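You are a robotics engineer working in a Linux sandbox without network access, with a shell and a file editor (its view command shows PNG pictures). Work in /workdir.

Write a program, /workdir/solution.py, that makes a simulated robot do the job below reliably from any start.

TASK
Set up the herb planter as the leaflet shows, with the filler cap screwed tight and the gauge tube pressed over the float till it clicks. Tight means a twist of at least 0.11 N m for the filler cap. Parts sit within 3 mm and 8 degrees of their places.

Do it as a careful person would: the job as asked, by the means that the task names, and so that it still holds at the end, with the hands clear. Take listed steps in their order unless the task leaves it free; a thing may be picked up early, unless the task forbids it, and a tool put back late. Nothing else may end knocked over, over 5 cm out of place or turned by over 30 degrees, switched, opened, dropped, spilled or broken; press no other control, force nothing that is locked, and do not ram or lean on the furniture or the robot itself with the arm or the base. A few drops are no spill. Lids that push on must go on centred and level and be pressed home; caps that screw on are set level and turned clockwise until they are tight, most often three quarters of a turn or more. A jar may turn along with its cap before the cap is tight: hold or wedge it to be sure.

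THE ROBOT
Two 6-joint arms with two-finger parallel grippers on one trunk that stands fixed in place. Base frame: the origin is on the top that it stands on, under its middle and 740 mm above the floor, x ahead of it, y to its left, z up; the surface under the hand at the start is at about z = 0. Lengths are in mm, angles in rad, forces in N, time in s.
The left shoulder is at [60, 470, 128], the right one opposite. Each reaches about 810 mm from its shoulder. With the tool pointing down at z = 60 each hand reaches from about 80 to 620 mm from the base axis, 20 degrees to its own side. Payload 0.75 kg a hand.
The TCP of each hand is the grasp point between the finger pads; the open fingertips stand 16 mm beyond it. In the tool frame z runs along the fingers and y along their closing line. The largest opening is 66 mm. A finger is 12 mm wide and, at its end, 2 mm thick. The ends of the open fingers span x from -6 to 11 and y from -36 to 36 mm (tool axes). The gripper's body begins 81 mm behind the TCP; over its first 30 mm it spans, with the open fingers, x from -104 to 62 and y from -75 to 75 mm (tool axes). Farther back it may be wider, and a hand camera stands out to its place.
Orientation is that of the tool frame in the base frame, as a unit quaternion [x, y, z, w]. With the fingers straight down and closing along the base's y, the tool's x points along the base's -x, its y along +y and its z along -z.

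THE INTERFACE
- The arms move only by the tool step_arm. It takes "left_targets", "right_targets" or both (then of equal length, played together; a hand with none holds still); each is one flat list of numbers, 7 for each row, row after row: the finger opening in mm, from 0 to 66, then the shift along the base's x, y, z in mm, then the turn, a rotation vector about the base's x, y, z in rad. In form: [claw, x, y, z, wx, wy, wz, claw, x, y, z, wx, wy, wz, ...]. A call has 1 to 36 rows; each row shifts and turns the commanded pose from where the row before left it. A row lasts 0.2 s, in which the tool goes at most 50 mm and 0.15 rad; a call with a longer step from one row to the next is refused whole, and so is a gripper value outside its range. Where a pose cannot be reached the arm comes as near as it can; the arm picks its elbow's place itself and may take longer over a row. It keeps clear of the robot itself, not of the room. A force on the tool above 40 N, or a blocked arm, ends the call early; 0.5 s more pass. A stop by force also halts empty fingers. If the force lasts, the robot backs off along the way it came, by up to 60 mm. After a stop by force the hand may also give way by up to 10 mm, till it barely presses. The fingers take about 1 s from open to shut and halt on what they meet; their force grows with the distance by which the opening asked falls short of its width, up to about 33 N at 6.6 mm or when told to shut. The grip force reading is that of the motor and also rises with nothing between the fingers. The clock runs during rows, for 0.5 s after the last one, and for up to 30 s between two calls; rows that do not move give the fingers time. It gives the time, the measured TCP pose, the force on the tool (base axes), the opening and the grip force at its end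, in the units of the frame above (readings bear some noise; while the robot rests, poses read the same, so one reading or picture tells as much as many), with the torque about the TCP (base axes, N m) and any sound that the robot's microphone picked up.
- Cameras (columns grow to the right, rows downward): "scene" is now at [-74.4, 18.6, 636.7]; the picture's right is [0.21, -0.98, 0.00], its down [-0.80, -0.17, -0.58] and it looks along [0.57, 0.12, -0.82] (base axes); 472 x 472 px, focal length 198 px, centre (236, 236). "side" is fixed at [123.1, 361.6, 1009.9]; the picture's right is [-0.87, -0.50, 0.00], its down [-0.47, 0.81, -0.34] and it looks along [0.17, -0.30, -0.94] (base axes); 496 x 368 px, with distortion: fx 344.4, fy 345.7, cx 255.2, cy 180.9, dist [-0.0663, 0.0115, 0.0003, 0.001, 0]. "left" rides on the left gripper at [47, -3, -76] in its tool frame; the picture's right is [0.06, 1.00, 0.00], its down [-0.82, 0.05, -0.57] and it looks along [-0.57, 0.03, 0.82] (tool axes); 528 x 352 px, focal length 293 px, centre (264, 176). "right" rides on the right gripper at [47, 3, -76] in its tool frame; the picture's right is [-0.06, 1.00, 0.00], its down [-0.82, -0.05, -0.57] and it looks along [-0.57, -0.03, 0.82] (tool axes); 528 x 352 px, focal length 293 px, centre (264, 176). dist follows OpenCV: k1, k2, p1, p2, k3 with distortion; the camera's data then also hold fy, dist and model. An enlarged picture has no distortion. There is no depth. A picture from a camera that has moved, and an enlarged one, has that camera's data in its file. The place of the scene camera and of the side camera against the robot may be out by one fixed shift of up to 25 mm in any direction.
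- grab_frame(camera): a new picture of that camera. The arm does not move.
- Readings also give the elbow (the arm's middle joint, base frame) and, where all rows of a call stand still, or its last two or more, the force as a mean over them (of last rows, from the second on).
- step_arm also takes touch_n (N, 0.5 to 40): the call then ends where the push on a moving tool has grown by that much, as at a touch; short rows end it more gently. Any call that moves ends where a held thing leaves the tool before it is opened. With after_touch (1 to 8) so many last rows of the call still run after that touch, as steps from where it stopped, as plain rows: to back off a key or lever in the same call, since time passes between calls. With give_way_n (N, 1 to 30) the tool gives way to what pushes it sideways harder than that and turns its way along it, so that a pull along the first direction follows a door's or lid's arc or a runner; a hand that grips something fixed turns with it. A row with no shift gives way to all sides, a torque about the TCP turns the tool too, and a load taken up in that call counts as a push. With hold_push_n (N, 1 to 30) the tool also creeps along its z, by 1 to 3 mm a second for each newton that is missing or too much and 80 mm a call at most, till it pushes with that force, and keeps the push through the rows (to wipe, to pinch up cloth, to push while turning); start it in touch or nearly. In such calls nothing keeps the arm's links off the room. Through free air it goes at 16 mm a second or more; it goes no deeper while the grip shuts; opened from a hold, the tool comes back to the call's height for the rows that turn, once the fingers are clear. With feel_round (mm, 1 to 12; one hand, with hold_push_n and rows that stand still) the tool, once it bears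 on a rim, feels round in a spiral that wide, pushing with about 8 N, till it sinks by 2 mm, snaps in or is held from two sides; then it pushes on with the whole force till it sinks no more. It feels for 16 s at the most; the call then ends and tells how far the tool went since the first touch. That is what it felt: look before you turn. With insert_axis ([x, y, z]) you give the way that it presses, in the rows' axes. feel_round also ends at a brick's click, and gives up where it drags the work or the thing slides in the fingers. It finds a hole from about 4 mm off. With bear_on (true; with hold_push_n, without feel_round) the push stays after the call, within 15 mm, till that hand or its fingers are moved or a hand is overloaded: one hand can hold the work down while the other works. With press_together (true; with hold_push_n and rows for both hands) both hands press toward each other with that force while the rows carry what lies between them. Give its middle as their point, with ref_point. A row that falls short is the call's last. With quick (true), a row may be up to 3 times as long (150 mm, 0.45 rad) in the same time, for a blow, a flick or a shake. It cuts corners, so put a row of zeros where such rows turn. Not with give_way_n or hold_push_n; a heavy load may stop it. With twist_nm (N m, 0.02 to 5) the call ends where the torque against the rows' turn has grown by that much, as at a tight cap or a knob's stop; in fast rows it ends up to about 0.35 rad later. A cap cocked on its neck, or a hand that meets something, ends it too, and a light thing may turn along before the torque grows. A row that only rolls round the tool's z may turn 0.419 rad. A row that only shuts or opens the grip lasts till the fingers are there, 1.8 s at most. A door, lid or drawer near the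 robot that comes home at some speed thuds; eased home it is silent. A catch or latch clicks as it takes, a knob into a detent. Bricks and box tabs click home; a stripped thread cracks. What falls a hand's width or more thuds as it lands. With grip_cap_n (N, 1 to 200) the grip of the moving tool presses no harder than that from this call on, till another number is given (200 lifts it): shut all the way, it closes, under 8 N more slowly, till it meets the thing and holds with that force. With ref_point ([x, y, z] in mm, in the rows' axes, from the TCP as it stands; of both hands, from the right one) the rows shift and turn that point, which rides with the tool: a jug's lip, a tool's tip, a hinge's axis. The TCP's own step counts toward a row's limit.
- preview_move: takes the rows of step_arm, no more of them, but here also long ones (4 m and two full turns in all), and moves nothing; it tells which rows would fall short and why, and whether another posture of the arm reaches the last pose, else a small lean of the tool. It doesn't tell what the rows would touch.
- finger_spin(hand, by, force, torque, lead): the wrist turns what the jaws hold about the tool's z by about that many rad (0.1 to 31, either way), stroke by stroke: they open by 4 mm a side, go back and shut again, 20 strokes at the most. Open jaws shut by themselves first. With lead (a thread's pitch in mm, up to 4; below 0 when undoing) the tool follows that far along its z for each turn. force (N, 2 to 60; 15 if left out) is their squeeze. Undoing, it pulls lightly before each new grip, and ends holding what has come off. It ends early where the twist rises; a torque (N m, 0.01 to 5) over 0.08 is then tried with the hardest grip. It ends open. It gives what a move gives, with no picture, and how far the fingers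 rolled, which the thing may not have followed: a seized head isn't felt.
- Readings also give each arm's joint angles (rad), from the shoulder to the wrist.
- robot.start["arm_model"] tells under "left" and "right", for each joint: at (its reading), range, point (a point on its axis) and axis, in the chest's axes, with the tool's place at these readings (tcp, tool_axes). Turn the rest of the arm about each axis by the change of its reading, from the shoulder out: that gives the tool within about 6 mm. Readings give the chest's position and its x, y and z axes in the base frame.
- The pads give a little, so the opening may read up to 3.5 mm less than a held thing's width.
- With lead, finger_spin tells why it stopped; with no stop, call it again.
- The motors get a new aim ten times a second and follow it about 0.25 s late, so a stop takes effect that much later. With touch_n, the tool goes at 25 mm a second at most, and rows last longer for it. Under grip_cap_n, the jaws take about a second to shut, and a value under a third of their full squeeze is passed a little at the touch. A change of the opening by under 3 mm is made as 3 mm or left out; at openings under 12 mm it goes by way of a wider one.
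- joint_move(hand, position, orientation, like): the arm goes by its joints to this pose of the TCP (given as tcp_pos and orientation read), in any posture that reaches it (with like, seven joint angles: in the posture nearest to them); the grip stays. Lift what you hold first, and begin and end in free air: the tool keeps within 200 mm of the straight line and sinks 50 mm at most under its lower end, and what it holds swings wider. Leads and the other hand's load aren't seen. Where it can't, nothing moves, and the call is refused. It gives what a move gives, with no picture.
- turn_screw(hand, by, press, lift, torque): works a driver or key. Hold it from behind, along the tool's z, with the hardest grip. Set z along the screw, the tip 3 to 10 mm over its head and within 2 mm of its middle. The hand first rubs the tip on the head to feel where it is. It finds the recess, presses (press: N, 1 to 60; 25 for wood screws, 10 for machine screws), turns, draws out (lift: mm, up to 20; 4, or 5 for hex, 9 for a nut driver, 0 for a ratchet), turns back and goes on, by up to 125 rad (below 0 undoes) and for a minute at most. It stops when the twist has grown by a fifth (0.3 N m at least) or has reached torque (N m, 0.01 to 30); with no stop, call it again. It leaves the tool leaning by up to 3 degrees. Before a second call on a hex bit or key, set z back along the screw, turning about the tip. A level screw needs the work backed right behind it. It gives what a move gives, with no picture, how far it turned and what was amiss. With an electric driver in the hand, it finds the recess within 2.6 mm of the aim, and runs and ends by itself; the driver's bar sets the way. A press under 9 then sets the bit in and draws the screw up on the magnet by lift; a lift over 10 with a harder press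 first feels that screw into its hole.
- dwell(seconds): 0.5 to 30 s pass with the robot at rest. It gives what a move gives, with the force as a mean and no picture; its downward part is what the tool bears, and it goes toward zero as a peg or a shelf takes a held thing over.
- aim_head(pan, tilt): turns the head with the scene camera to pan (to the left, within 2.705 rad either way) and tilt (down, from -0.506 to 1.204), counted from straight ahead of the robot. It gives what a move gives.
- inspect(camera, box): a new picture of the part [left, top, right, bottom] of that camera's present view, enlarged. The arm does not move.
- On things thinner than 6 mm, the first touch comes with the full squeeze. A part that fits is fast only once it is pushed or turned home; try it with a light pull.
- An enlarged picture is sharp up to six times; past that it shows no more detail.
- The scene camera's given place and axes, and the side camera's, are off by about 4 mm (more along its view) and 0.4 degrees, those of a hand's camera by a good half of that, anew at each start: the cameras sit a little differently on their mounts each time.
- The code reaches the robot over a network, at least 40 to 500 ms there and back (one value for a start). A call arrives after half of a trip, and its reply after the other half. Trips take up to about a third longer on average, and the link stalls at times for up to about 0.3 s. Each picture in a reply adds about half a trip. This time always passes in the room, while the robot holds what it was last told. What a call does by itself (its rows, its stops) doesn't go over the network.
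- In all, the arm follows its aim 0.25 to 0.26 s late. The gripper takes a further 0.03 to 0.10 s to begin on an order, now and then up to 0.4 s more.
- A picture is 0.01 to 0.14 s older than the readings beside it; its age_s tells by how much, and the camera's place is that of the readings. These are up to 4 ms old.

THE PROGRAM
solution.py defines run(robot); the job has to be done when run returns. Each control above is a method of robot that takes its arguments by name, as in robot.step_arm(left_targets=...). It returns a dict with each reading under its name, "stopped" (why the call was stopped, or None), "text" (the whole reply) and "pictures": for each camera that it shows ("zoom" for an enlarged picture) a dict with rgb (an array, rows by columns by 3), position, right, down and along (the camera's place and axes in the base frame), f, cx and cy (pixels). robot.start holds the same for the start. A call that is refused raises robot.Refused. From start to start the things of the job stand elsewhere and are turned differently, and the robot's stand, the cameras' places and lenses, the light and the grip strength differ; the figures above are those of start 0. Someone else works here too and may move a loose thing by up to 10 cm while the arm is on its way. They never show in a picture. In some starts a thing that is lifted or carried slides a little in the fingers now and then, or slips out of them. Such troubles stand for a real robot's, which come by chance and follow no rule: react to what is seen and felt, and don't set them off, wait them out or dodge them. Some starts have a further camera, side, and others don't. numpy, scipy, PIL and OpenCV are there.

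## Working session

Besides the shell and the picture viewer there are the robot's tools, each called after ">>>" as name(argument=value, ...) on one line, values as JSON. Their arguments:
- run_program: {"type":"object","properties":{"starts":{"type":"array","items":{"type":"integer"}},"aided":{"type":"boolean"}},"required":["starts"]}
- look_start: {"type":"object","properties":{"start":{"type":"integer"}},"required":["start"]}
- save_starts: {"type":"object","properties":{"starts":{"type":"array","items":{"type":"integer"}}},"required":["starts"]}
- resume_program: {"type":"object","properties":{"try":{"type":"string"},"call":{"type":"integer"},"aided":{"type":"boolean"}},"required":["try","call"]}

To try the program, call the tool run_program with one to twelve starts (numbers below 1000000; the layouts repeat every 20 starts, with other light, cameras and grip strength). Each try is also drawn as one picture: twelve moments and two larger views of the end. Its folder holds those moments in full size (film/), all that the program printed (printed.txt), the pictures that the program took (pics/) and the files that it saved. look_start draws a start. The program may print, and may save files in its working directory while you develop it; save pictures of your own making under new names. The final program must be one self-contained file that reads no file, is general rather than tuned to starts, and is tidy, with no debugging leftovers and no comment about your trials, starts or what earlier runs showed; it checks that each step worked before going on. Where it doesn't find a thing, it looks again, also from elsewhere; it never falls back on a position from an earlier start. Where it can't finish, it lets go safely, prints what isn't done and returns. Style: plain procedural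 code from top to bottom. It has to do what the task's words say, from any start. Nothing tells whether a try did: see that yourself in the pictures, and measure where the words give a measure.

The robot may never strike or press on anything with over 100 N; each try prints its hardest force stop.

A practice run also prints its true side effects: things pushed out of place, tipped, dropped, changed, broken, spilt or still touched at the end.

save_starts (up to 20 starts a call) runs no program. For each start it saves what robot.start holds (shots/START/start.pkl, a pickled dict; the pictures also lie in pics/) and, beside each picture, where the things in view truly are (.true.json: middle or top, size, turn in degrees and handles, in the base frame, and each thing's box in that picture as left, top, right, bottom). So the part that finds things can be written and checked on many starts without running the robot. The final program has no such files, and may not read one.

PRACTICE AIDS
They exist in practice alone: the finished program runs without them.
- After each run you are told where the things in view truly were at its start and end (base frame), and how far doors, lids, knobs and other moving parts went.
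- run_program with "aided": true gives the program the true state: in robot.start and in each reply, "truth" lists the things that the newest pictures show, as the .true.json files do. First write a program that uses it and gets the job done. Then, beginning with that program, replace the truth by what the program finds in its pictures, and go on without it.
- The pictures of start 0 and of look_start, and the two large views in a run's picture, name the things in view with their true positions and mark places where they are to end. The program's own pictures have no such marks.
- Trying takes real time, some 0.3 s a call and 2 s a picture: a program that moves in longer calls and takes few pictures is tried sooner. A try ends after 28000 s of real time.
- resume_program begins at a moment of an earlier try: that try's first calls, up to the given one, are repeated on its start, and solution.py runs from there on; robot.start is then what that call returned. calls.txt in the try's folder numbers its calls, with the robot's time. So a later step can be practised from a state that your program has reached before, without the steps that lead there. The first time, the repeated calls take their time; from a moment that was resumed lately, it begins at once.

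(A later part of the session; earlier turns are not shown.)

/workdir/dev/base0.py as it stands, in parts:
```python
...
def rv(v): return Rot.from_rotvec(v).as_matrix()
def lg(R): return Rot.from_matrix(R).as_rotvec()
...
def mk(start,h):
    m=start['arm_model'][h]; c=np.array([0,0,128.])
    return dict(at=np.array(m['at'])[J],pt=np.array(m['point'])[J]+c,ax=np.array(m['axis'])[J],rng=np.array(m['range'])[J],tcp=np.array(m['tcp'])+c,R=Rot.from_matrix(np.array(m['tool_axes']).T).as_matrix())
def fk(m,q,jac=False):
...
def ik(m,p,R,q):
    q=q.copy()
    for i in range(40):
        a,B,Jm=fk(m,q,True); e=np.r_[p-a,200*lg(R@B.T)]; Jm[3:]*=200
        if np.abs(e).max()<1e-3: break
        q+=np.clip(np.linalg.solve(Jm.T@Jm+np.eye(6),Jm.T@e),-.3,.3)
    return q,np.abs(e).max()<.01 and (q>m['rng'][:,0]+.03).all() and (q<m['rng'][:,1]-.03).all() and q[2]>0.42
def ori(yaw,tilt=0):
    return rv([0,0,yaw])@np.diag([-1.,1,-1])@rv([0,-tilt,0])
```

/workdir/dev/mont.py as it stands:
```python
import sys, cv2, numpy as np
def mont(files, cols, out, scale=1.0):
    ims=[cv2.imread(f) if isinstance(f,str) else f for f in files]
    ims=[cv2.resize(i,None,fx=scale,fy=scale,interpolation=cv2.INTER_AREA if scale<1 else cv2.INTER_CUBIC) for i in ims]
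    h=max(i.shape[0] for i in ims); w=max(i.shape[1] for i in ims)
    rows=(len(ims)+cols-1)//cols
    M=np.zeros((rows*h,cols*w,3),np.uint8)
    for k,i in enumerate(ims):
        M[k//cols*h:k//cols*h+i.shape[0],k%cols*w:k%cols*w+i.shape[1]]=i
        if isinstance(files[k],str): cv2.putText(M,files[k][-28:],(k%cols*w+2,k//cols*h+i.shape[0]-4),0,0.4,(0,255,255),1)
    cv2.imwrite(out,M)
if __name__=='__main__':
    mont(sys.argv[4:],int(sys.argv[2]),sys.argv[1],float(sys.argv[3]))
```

View /tmp/m.png

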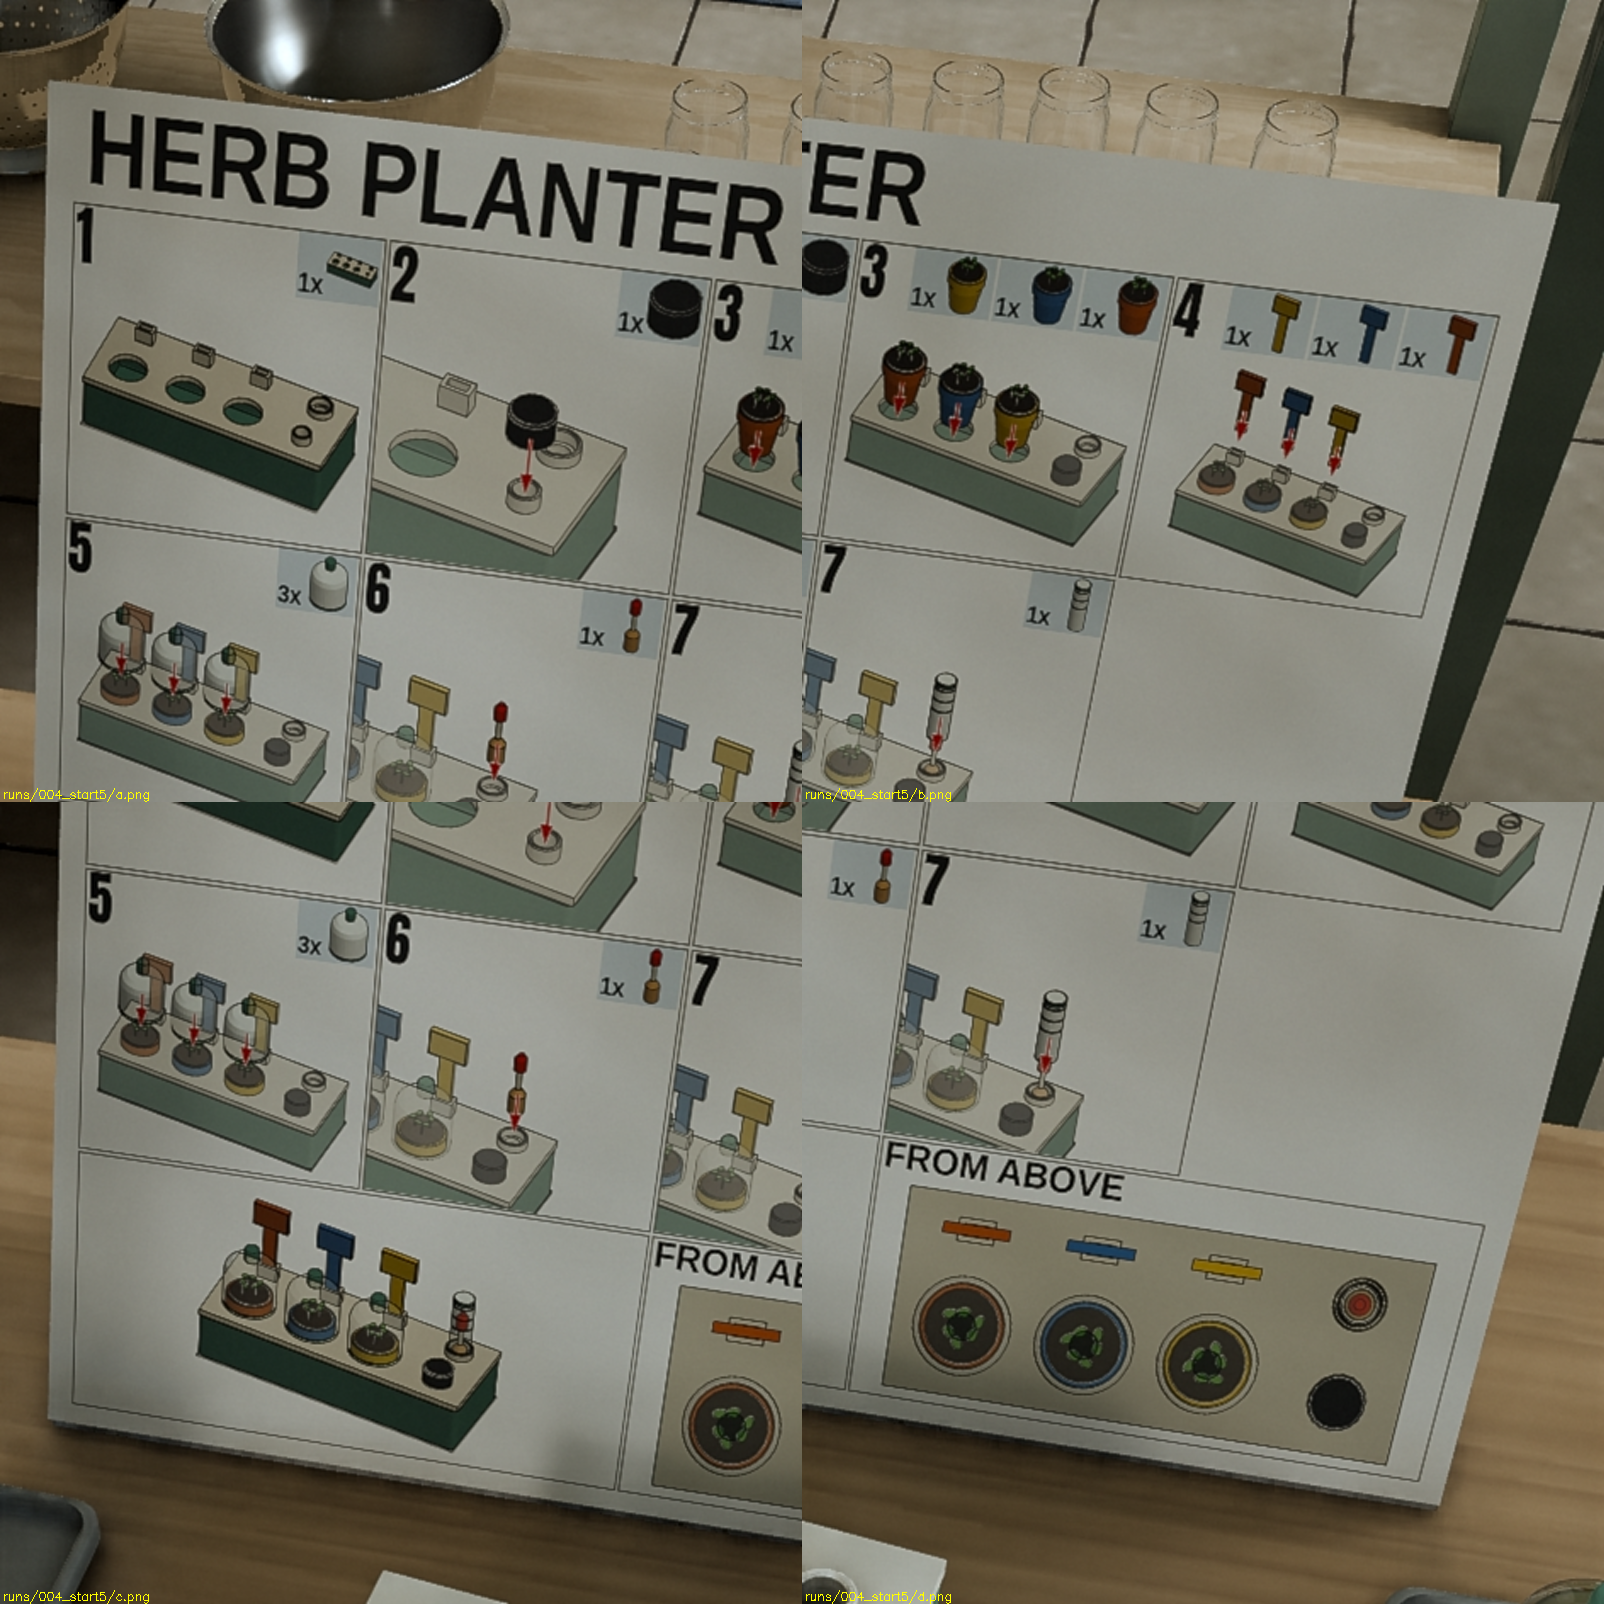

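```bash
cd /workdir; rm /tmp/m.png; python3 dev/mont.py /tmp/m.png 3 1 $(ls runs/006_start8/pics/*_left.png | sed -n 2,7p); cat > /tmp/a.py <<'E'
import sys; sys.path.insert(0,'dev')
from base0 import *
np.set_printoptions(precision=1,suppress=True,linewidth=200)
for run in('006_start8','006_start12'):
  D=pickle.load(open(f'runs/{run}/log.pkl','rb')); S=D['start']
  M={h:mk(S,h) for h in('left','right')}
  prev={h:np.array(S[h+'_joint angles'])[J] for h in M}
  E={h:[] for h in M}
  for l in D['log']:
    h=l['h']; q=np.array(l['r'][h+'_joint angles'])[J]; p,R=fk(M[h],q)
    s=np.sign(l['cmd']-prev[h]); prev[h]=l['cmd']
    E[h].append((s,(l['cmd']-q)*1000,p-l['r'][h+'_tcp_pos'],q))
  for h in M:
    s,e,f,q=[np.array(x) for x in zip(*E[h])]
    print(run,h,'fkerr',f.mean(0),f.std(0))
    for j in range(6): print('  j',j,'+',e[s[:,j]>0,j].mean().round(1),e[s[:,j]>0,j].std().round(1),'-',e[s[:,j]<0,j].mean().round(1),e[s[:,j]<0,j].std().round(1))
np.set_printoptions(precision=4)
for h in M:
  m=M[h]; p,R,Jm=fk(m,np.zeros(6),True); print(p,R.ravel()); print(Jm)
E
python3 /tmp/a.py
```

```text
006_start8 left fkerr [-0.   0.1 -0.1] [0.3 0.2 0.3]
  j 0 + 2.0 5.4 - 2.1 6.9
  j 1 + -16.8 20.3 - -32.5 16.6
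  j 2 + 26.8 23.3 - 23.6 34.9
  j 3 + 7.7 14.7 - 1.4 12.5
  j 4 + -20.8 26.0 - -27.0 17.1
  j 5 + -1.1 5.7 - 1.0 8.3
006_start8 right fkerr [0.1 0.  0.1] [0.4 0.3 0.4]
  j 0 + 0.3 3.4 - 0.6 4.5
  j 1 + -25.7 30.2 - -24.5 12.0
  j 2 + 11.4 16.2 - 38.7 58.5
  j 3 + -2.5 12.1 - -2.3 9.2
  j 4 + -14.4 40.0 - -29.7 21.4
  j 5 + 4.4 5.3 - 1.9 5.4
006_start12 left fkerr [-0.   0.   0.1] [0.3 0.2 0.4]
  j 0 + 2.4 6.6 - 3.3 5.8
  j 1 + -0.8 14.4 - -19.1 9.0
  j 2 + 4.7 12.3 - -1.0 25.0
  j 3 + 3.1 13.6 - -2.0 12.8
  j 4 + -4.5 20.9 - -20.5 14.8
  j 5 + 5.6 7.0 - 4.1 8.2
006_start12 right fkerr [-0.1  0.   0. ] [0.4 0.1 0.4]
  j 0 + 0.6 2.8 - -1.2 5.4
  j 1 + -5.0 11.1 - -22.3 8.6
  j 2 + -0.5 6.4 - -0.1 20.6
  j 3 + 4.7 12.0 - -1.8 7.7
  j 4 + 9.1 5.9 - -12.0 16.5
  j 5 + 3.2 4.3 - -0.3 5.0
[119.4291 470.0017 927.8144] [ 1.      0.0006 -0.0009 -0.0006  1.     -0.0001  0.0009  0.0001  1.    ]
[[  0.0017 799.8167 499.7678   0.0278 199.7228   0.063 ]
 [-59.4291   0.032    0.02     0.0517   0.0215   0.0963]
 [  0.     -59.4292   0.0827   0.       0.0646   0.    ]
 [  0.      -0.      -0.       0.0001  -0.0001   0.0001]
 [  0.       1.       1.       0.       1.       0.0001]
 [ -1.       0.       0.      -1.       0.      -1.    ]]
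[ 119.5485 -469.9919  927.6738] [ 1.     -0.0009 -0.0008  0.0009  1.     -0.0001  0.0008  0.0001  1.    ]
[[ -0.0081 799.6894 499.6455   0.0334 199.7089   0.0351]
 [ 59.5485  -0.003   -0.0019  -0.1419   0.0227  -0.1075]
 [  0.     -59.5497   0.0835  -0.       0.1018  -0.    ]
 [  0.       0.       0.       0.0001  -0.0001   0.    ]
 [  0.       1.       1.       0.       1.      -0.0001]
 [  1.       0.      -0.       1.       0.       1.    ]]
```

View /tmp/m.png

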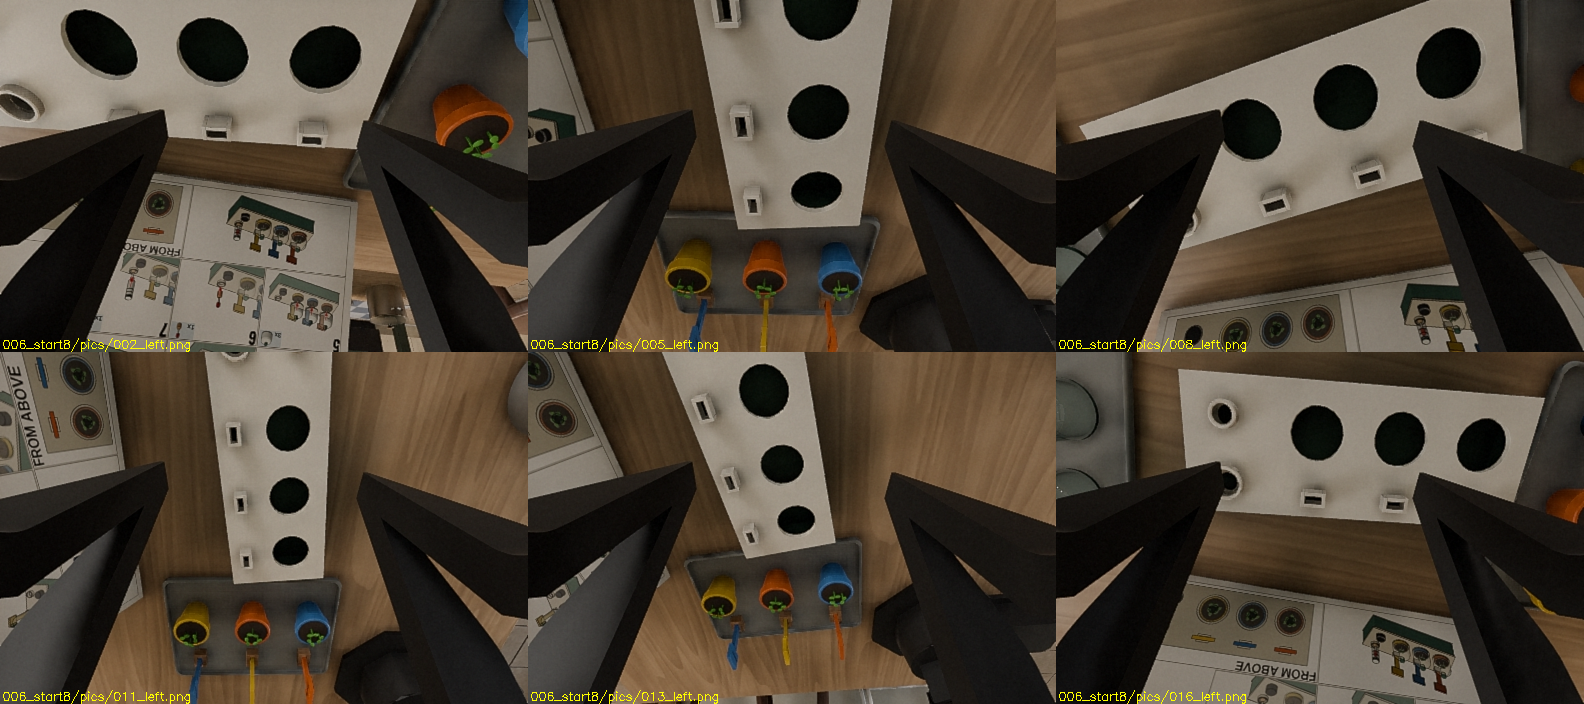

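```bash
cd /workdir; cat > /tmp/a.py <<'E'
import sys; sys.path.insert(0,'dev')
from base0 import *
np.set_printoptions(precision=1,suppress=True,linewidth=200)
for run in('006_start8',):
  D=pickle.load(open(f'runs/{run}/log.pkl','rb')); S=D['start']
  M={h:mk(S,h) for h in('left','right')}
  prev={h:np.array(S[h+'_joint angles'])[J] for h in M}
  print(S['left_tcp_pos'],S['left_orientation'])
  for l in D['log'][:36]:
    h=l['h']; q=np.array(l['r'][h+'_joint angles'])[J]; p,R=fk(M[h],l['cmd'])
    s=np.sign(l['cmd']-prev[h]); prev[h]=l['cmd']
    print(''.join('+' if x>0 else '-' for x in s),(l['cmd']-q)*1000,p-l['r'][h+'_tcp_pos'],1000*lg(R@Rot.from_quat(l['r'][h+'_orientation']).as_matrix().T),np.round(np.hypot(*(p[:2]-[60,470]))),p[2].round(),l['r'][h+'_wrist_force'],[k for k in l['r'] if k not in S and 'allow' not in k])
E
python3 /tmp/a.py
```

```text
[394.9, 469.9, 227.8] [0.004, 1.0, 0.001, -0.009]
+++--+ [ -2.1   6.5   4.4  10.9 -13.8  -2.9] [-0.4 -1.6 -4.4] [-6.6  9.  -0.2] 371.0 163.0 [1.2, -0.1, 1.4] []
-+-+++ [ -9.4 -23.6  27.9  14.6 -40.7  -6.3] [ 1.6 -0.2  1.9] [-39.8  -8.5   3.8] 458.0 174.0 [-2.5, 3.1, -1.4] []
-+-++- [-3.5  1.7 -5.6 16.4 -1.9 -5.1] [-0.4 -2.5  0.8] [-15.   11.8  -0.7] 434.0 172.0 [-2.7, 3.9, -1.4] []
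++--++ [ -0.6 -46.3  71.7  12.9 -63.    2.1] [-2.5 -0.2  2.6] [-37.6  -9.2   3.6] 495.0 274.0 [-2.4, 4.1, -2.9] []
+-+-+- [ -4.4 -59.4  62.4   6.3 -42.9  -2.6] [-2.   6.2 10. ] [-37.9 -15.3   1.4] 464.0 266.0 [1.9, -5.4, 1.4] []
-+-++- [ -4.2 -12.8  18.2  18.2 -12.5  -7.2] [-1.7 -0.4  1.3] [-18.8  10.6  -2.9] 483.0 225.0 [-3.6, 4.8, -2.2] []
+-+--+ [ -4.9 -30.5  15.5  11.3 -13.3   2.1] [-0.3  2.8 10.5] [-30.5  -1.    5.1] 479.0 246.0 [2.7, -6.2, 2.0] []
--+--+ [ -8.6 -42.9  33.4  15.1 -33.4   0.4] [-1.3  2.3  7.8] [-44.7  -7.5   6.2] 426.0 153.0 [1.7, -3.9, 0.2] []
-+-++- [  5.3 -81.7 146.4 -21.  -85.9 -20.3] [-2.   0.9  2.1] [ -7.9 -23.4  -3.3] 538.0 186.0 [-1.5, 0.4, -0.1] []
+-+--+ [  0.9 -80.3  99.6  17.  -68.1  -2. ] [-6.4  1.5 13.7] [-50.2  -5.4   1.8] 519.0 255.0 [2.2, -2.8, 0.5] []
--+--- [  9.7 -38.1  29.8 -12.6 -31.8   3.1] [-2.8  0.7  6.2] [-16.1 -38.5  -0.5] 409.0 168.0 [3.4, -2.2, 1.1] []
+-++-+ [  1.1 -35.5  28.2  20.6 -35.8  -6.6] [-3.8 -1.5  7.4] [-45.1  -9.    3.2] 434.0 172.0 [0.4, -0.9, -0.6] []
--+-+- [  4.  -10.9   2.6  -2.7   1.1   5.4] [-1.6  0.6  3.8] [-2.1 -9.1  0.1] 385.0 165.0 [2.7, -2.1, 0.8] []
++--+- [11.8  3.1 -6.3 -8.4  3.2  5.5] [-2.3 -2.9  0.8] [ 5.9 -8.2 -3.7] 415.0 237.0 [-2.0, 2.8, -2.2] []
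--++-- [ 13.  -32.5  23.6 -16.9 -20.2  12.8] [-3.3  0.5  8.1] [-17.4 -32.1  -2. ] 442.0 198.0 [2.8, -3.4, 0.9] []
++--++ [ -2.1 -17.4  17.1  16.2 -24.5   7.8] [-2.1 -1.7  2.9] [-29.3   6.    2.8] 504.0 184.0 [-1.9, 4.9, -1.4] []
--+++- [  1.9 -17.8  -0.9   3.2  10.    0. ] [-3.   1.3  7.7] [-9.2 -1.8 -2.6] 398.0 180.0 [1.4, -3.2, 0.8] []
++--+- [ 5.9 -6.2 -4.6  0.1  6.2  3.8] [-2.5 -0.2  3.8] [-2.3 -4.2 -1.4] 489.0 240.0 [-3.1, 3.9, -1.9] []
--+--- [ 12.9 -34.8  33.3 -16.8 -31.    9.6] [-3.8  1.4  4.8] [-12.8 -35.9  -4.9] 404.0 203.0 [2.6, -3.2, 1.1] []
++-+-+ [  7.4 -25.7  38.8   9.2 -53.7   2.1] [-3.4 -4.   2.5] [-40.3 -14.1  -2.8] 519.0 155.0 [-3.2, 3.0, 0.0] []
--+--- [ 11.1 -40.6  32.7 -18.9 -35.2   9.4] [-2.4  1.   8.1] [-22.5 -39.7  -6.6] 438.0 151.0 [1.8, -2.9, 0.0] []
+--+++ [  0.8 -32.6  27.4  18.1 -38.8   3.4] [-3.5 -1.6  7.3] [-45.4  -9.6   5.7] 450.0 258.0 [0.0, 1.1, -1.5] []
+-+--- [  8.3 -13.5   2.2   4.3   1.1   1.5] [-3.9 -0.4  4.2] [-12.4  -0.5  -7.4] 411.0 186.0 [1.5, -2.4, 0.7] []
-+-+++ [ -2.1 -26.8  39.5  13.8 -52.    0.4] [-0.9 -2.2  2.3] [-41.   -9.3   4.3] 503.0 188.0 [-2.6, 2.9, -1.1] []
-+-++- [ -2.5 -11.   14.8  16.3 -11.9 -11. ] [-2.1 -0.8  1.3] [-19.3   9.3  -5.6] 469.0 176.0 [-2.7, 3.6, -1.8] []
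--+--- [  8.  -18.4  17.6 -12.7  -7.8   7.7] [-3.6  2.7  0.4] [  3.  -12.8  -2.1] 337.0 195.0 [1.3, -1.8, 1.4] []
++--++ [ 1.1  4.4 -5.2 12.1 -4.5  1. ] [-1.5 -3.6 -0.6] [-9.   8.3  0.8] 436.0 165.0 [-2.3, 1.7, -1.2] []
-+---+ [ -6.5 -18.7  22.5  10.3 -39.   -2.5] [ 1.4 -1.   1.3] [-33.1  -9.1   2.7] 448.0 165.0 [-1.1, 1.3, 0.4] []
-+-++- [  4.8 -20.8  27.3 -15.1 -30.2  -4.1] [-0.1 -0.2  1.3] [ -4.4 -28.1  -0.7] 485.0 188.0 [-4.0, 3.1, -1.8] []
+-++-+ [ -4.  -34.3  32.6  21.6 -21.  -10.5] [-5.4  1.3  5.4] [-33.6  -4.3   0.5] 405.0 218.0 [2.6, -2.0, 1.2] []
+-+--+ [ -3.5 -34.9  32.8  13.4 -38.8 -10.5] [-1.8  1.   4.2] [-39.9 -17.8   0.8] 388.0 159.0 [1.4, -3.0, 0.7] []
-+--+- [  7.3  -4.6   0.6 -15.6  -6.7   3.4] [-0.  -0.6  2. ] [  3.6 -18.   -1.9] 422.0 264.0 [-2.5, 2.1, -2.1] []
+-+--- [ 12.5 -29.1  23.6 -21.5 -18.5  12.2] [-2.5  1.9  5. ] [ -5.7 -33.7  -6.3] 385.0 171.0 [2.0, -3.3, 0.1] []
-+-+++ [  5.9 -11.7  -1.4  -7.   -1.5   8.9] [-1.  -0.1  4.4] [ -6.6 -17.4   4.7] 368.0 228.0 [-0.6, -0.6, -1.9] []
-+-+-+ [ -5.6 -11.4  17.5  23.8 -23.6 -10.2] [-0.9 -1.4  0.6] [-28.1   4.3   6. ] 449.0 156.0 [-1.8, 1.2, -0.6] []
+---+- [  5.4 -24.6   2.1   4.7   0.8  -6.1] [-3.2  0.2  8.7] [-20.3 -10.5 -10.6] 380.0 195.0 [1.4, -0.2, -1.0] []
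```

```bash
cd /workdir; cat > /tmp/a.py <<'E'
import sys; sys.path.insert(0,'dev')
from base0 import *
from scipy.optimize import least_squares
np.set_printoptions(precision=1,suppress=True,linewidth=200)
def feats(m,q):
    p,R,Jm=fk(m,q,True)
    def tq(pt): return (Jm[:3]+np.cross(Jm[3:].T,pt-p).T)[2]/300
    return np.array([tq(p-R[:,2]*120),tq(p-R[:,2]*120+R[:,0]*30)-tq(p-R[:,2]*120)]).T
for run in('006_start8','006_start12'):
 for h in('left','right'):
  D=pickle.load(open(f'runs/{run}/log.pkl','rb')); S=D['start']; m=mk(S,h)
  L=[l for l in D['log'] if l['h']==h]
  cm=np.array([l['cmd'] for l in L]); dq=np.diff(np.vstack([m['at'],cm]),axis=0); s=np.sign(dq)
  Q=np.array([np.array(l['r'][h+'_joint angles'])[J] for l in L]); F=np.array([feats(m,q) for q in Q])
  PR=[fk(m,c) for c in cm]
  R0=Rot.from_quat(S[h+'_orientation']).as_matrix()
  def res(x,show=False):
    E=np.array([ik(m,p+x[:3],R@R0.T@ori(0),c)[0] for (p,R),c in zip(PR,cm)])-Q; out=[]
    for j in range(6):
        k=np.abs(dq[:,j])>.04
        A=np.c_[s[:,j],F[:,j]][k]; c=np.linalg.lstsq(A,E[k,j]*1000,rcond=1e-3)[0]; r=E[k,j]*1000-A@c; out.append(r)
        if show: print('  j',j,c,r.std().round(1))
    return np.concatenate(out)
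  x=least_squares(res,np.ones(3),diff_step=.05,loss='soft_l1').x; print(run,h,x,x+S[h+'_tcp_pos']); res(x,True)
E
python3 /tmp/a.py
```

```text
006_start8 left [ 3.6 -1.4  4.6] [398.5 468.5 232.4]
  j 0 [1.7 0.  0. ] 2.9
  j 1 [11.3  5.7 20.4] 5.3
  j 2 [ 8.1 18.6 13. ] 11.2
  j 3 [ 1.6 47.   0. ] 2.7
  j 4 [  3.5  43.3 -14.5] 5.1
  j 5 [    1.5     9.4 -1195.5] 3.9
006_start8 right [0.9 0.1 5.8] [ 363.9 -331.3  239.5]
  j 0 [1.1 0.  0. ] 2.2
  j 1 [14.8 11.6 62.2] 3.9
  j 2 [  8.5   6.1 -83.5] 5.6
  j 3 [ 2.9 -1.7 -3.3] 2.0
  j 4 [ 4.6  9.6 24.1] 3.7
  j 5 [  6.4  -0.5 526.2] 2.9
006_start12 left [0.2 3.9 6.7] [396.4 473.6 267.6]
  j 0 [2.1 0.  0. ] 3.4
  j 1 [11.8 15.8 47.8] 4.7
  j 2 [  2.7   0.2 -68.6] 7.4
  j 3 [ 1.6 43.4 31.9] 3.3
  j 4 [ 1.6 13.8 75.6] 4.9
  j 5 [  5.1  -1.2 822.4] 4.3
006_start12 right [-1.9 -1.5  6.8] [ 314.6 -382.1  272. ]
  j 0 [3. 0. 0.] 2.5
  j 1 [13.3 18.9 82.8] 2.2
  j 2 [   4.1   -2.3 -148.5] 2.6
  j 3 [ 3.6 29.8 59.5] 2.4
  j 4 [  1.5  -0.9 141.8] 2.0
  j 5 [  5.4   1.9 536.3] 3.6
```

```bash
cd /workdir
cat > /tmp/a.py <<'E'
import sys; sys.path.insert(0,'dev')
from base0 import *
im=cv2.imread('runs/004_start5/pl.png')
c=(np.array([(1135,43),(1348,101),(1138,619),(885,536)],float)-[708,0])/1.5
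s=3
w=np.array([(145,56),(145,-56),(-145,-56),(-145,56)],float); dst=np.c_[(w[:,0]+160)*s,(70-w[:,1])*s]
a=cv2.warpPerspective(im,cv2.getPerspectiveTransform(c.astype('f'),dst.astype('f')),(320*s,140*s))
im=cv2.imread('runs/004_start5/d.png')
c=(np.array([(1436,1264),(1386,1464),(882,1384),(910,1186)],float)-[802,802])/1.7
b=cv2.warpPerspective(im,cv2.getPerspectiveTransform(c.astype('f'),dst.astype('f')),(320*s,140*s))
for i in(a,b):
    for x in range(-150,160,10): cv2.line(i,((x+160)*s,0),((x+160)*s,20 if x%50 else 1000),(0,0,255),1)
    for y in range(-60,70,10): cv2.line(i,(0,(70-y)*s),(20 if y else 1000,(70-y)*s),(0,0,255),1)
cv2.imwrite('/tmp/m.png',np.vstack([a,b]))
E
python3 /tmp/a.py
cat dev/base0.py > solution.py; cat >> solution.py <<'E'
def proj(c,p):
    d=np.array(p,float)-c['position']
    return np.array([c['cx']+c['f']*(d@c['right'])/(d@c['along']),c['cy']+c['f']*(d@c['down'])/(d@c['along'])])
def run(robot):
    S=robot.start; log=[]
    M={h:mk(S,h) for h in('left','right')}
    C={h:[np.array(S[h+'_tcp_pos'])+[0,0,4],ori(0)] for h in M}
    Q={h:np.array(S[h+'_joint angles'])[J] for h in M}
    def go(h,p,R,w=66):
        q0=Q[h].copy(); q0[5]=0
        q,ok=ik(M[h],np.array(p,float),R,q0)
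        if not ok: print('no',p,q); return
        n=int(np.ceil(max(np.abs(q-Q[h]).max()/0.07,2))); rows=[]
        for k in range(1,n+1):
            p,R=fk(M[h],Q[h]+(q-Q[h])*k/n)
            rows.append([w,*(p-C[h][0]),*lg(R@C[h][1].T)]); C[h]=[p,R]
        Q[h]=q; rows+=[[w,0,0,0,0,0,0]]*3
        for k in range(0,len(rows),36):
            r=robot.step_arm(**{h+'_targets':[float(v) for row in rows[k:k+36] for v in row]})
            if r['stopped']: print(r['stopped'])
        log.append(dict(h=h,cmd=q.copy(),r=r,pic=robot.grab_frame(camera=h)['pictures'][h],zoom=[]))
    def zoom(h,pt,w):
        u=proj(log[-1]['pic'],pt); u=np.clip(u,[w/2,w/3],[528-w/2,352-w/3])
        log[-1]['zoom'].append(robot.inspect(camera=h,box=[int(u[0]-w/2),int(u[1]-w/3),int(u[0]+w/2),int(u[1]+w/3)])['pictures']['zoom'])
    T={t['name']:t for t in S['truth']}
    pl=T['herb planter']
    def P(x,y,z): return np.array(pl['centre'])+rv([0,0,np.radians(pl['yaw'])])@[x,y,z-35]
    def view(h,look,yaw,tilt,dist,w=66):
        R=ori(yaw,tilt); cam=np.array(look)-R@[-.45,0,.89]*dist; p=cam-R@[47,0,-76]; print(p)
        go(h,p,R,w)
    view('left',P(85,10,75),-1.0,0.55,200); zoom('left',P(115,0,75),200); zoom('left',P(45,38,75),120)
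    view('left',P(85,10,75),-.3,-0.2,190); zoom('left',P(115,0,75),240); zoom('left',P(45,38,75),120)
    c=np.array(T['orange basil pot']['centre']); m=np.array(T['yellow chives marker']['centre'])
    view('left',(c+m)/2,0,-0.2,330); zoom('left',c,130); zoom('left',m,130)
    view('left',(c+m)/2,0,0.4,270); zoom('left',c,180); zoom('left',m,180)
    view('left',(c+m)/2,-1.4,0.5,270); zoom('left',c,180); zoom('left',m,180)
    view('left',(c+m)/2,-2.8,0.0,270); zoom('left',m,180)
    for w in (50,32,20,6,0): go('left',[330,400,230],ori(-1),w)
    f=np.array(T['red-tipped float']['centre']); t=np.array(T['gauge tube']['centre']); k=np.array(T['filler cap']['centre']); c=f+[0,95,0]
    view('right',(c+f)/2,0,-0.2,330)
    for x in(f,t,k,c): zoom('right',x,110)
    view('right',f+[0,20,0],1.5,0.55,250)
    for x in(f,t,k,c): zoom('right',x,170)
    view('right',f+[30,20,0],0.5,0.3,230)
    for x in(f,t,c): zoom('right',x,170)
    pickle.dump(dict(start=S,log=log),open('log.pkl','wb'))
E
```

```text
(no output)
```

View /tmp/m.png

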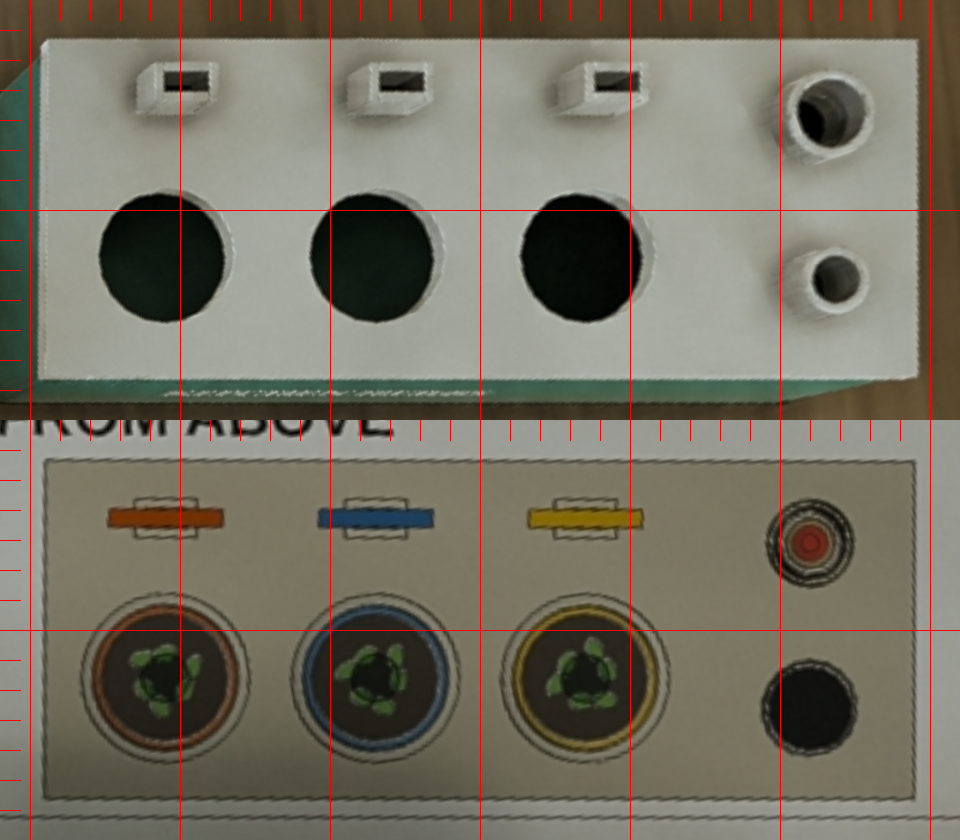

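>>> run_program(starts=[14], aided=true)

```text
start 14: the program ran to its end; ended at 67 s after 50 calls; force stops 0; side effects: none; picture: runs/007_start14/film.png
truly, at the start (base frame, mm): herb planter middle [322.0, 120.0, 35.0], turned -4.0 degrees; orange basil pot middle [367.0, 350.0, 35.0], turned -89.0 degrees; orange basil marker middle [281.0, 444.0, 45.0], turned -89.0 degrees; small cloche middle [448.0, -188.0, 37.0], turned -87.0 degrees; blue parsley pot middle [282.0, 349.0, 35.0], turned -89.0 degrees; blue parsley marker middle [451.0, 446.0, 45.0], turned -89.0 degrees; small cloche middle [363.0, -193.0, 37.0], turned -87.0 degrees; yellow chives pot middle [452.0, 351.0, 35.0], turned -89.0 degrees; yellow chives marker middle [366.0, 445.0, 45.0], turned -89.0 degrees; small cloche middle [278.0, -198.0, 37.0], turned -87.0 degrees; red-tipped float middle [368.0, -288.0, 35.0], turned -87.0 degrees; gauge tube middle [453.0, -283.0, 38.0], turned -87.0 degrees; filler cap middle [284.0, -293.0, 13.0], turned -87.0 degrees; grey parts tray middle [366.0, 390.0, 10.0], turned -89.0 degrees; grey parts tray middle [365.0, -233.0, 8.0], turned -87.0 degrees; planter leaflet middle [633.0, 117.0, 133.0], turned -90.0 degrees
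truly, at the end (base frame, mm): herb planter middle [322.0, 120.0, 35.0], turned -4.0 degrees; orange basil pot middle [367.0, 350.0, 35.0], turned -89.0 degrees; orange basil marker middle [281.0, 444.0, 45.0], turned -89.0 degrees; small cloche middle [448.0, -188.0, 37.0], turned -87.0 degrees; blue parsley pot middle [282.0, 349.0, 35.0], turned -89.0 degrees; blue parsley marker middle [451.0, 446.0, 45.0], turned -89.0 degrees; small cloche middle [363.0, -193.0, 37.0], turned -87.0 degrees; yellow chives pot middle [452.0, 351.0, 35.0], turned -89.0 degrees; yellow chives marker middle [366.0, 445.0, 45.0], turned -89.0 degrees; small cloche middle [278.0, -198.0, 37.0], turned -87.0 degrees; red-tipped float middle [368.0, -288.0, 35.0], turned -87.0 degrees; gauge tube middle [453.0, -283.0, 38.0], turned -87.0 degrees; filler cap middle [284.0, -293.0, 13.0], turned -87.0 degrees; grey parts tray middle [365.0, -233.0, 8.0], turned -87.0 degrees; grey parts tray middle [366.0, 390.0, 10.0], turned -89.0 degrees; planter leaflet middle [633.0, 117.0, 133.0], turned -90.0 degrees
[358.87807778 199.75571615 139.48195041]
[389.11322779 129.73109949 173.89296763]
[310.27355566 397.5        273.52543107]
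[233.89952231 397.5        162.31865481]
[341.99931847 539.55210246 148.46961229]
[436.69556438 422.45661719 204.3       ]
no [436.69556438 422.45661719 204.3       ] [ 0.64725298 -1.13583553  2.54646055 -0.13408078  0.25162763  1.2       ]
[ 311.77355566 -240.5         268.52543107]
[ 358.63340169 -400.0823363   125.65882899]
[ 317.25366162 -312.1119257   141.25491447]
```

```bash
cd /workdir; Z=($(ls runs/007_start14/pics/*zoom.png)); python3 dev/mont.py /tmp/m.png 3 1.15 ${Z[0]} ${Z[1]} ${Z[2]} ${Z[6]} ${Z[7]} ${Z[8]} ${Z[11]} ${Z[12]} ${Z[14]} ${Z[15]} ${Z[16]} ${Z[18]};  python3 dev/mont.py /tmp/m2.png 3 1 $(ls runs/007_start14/pics/*_left.png | sed -n '4p;5p;8p;10p') $(ls runs/007_start14/pics/*_right.png | sed -n '2p;3p')
```

```text
(no output)
```

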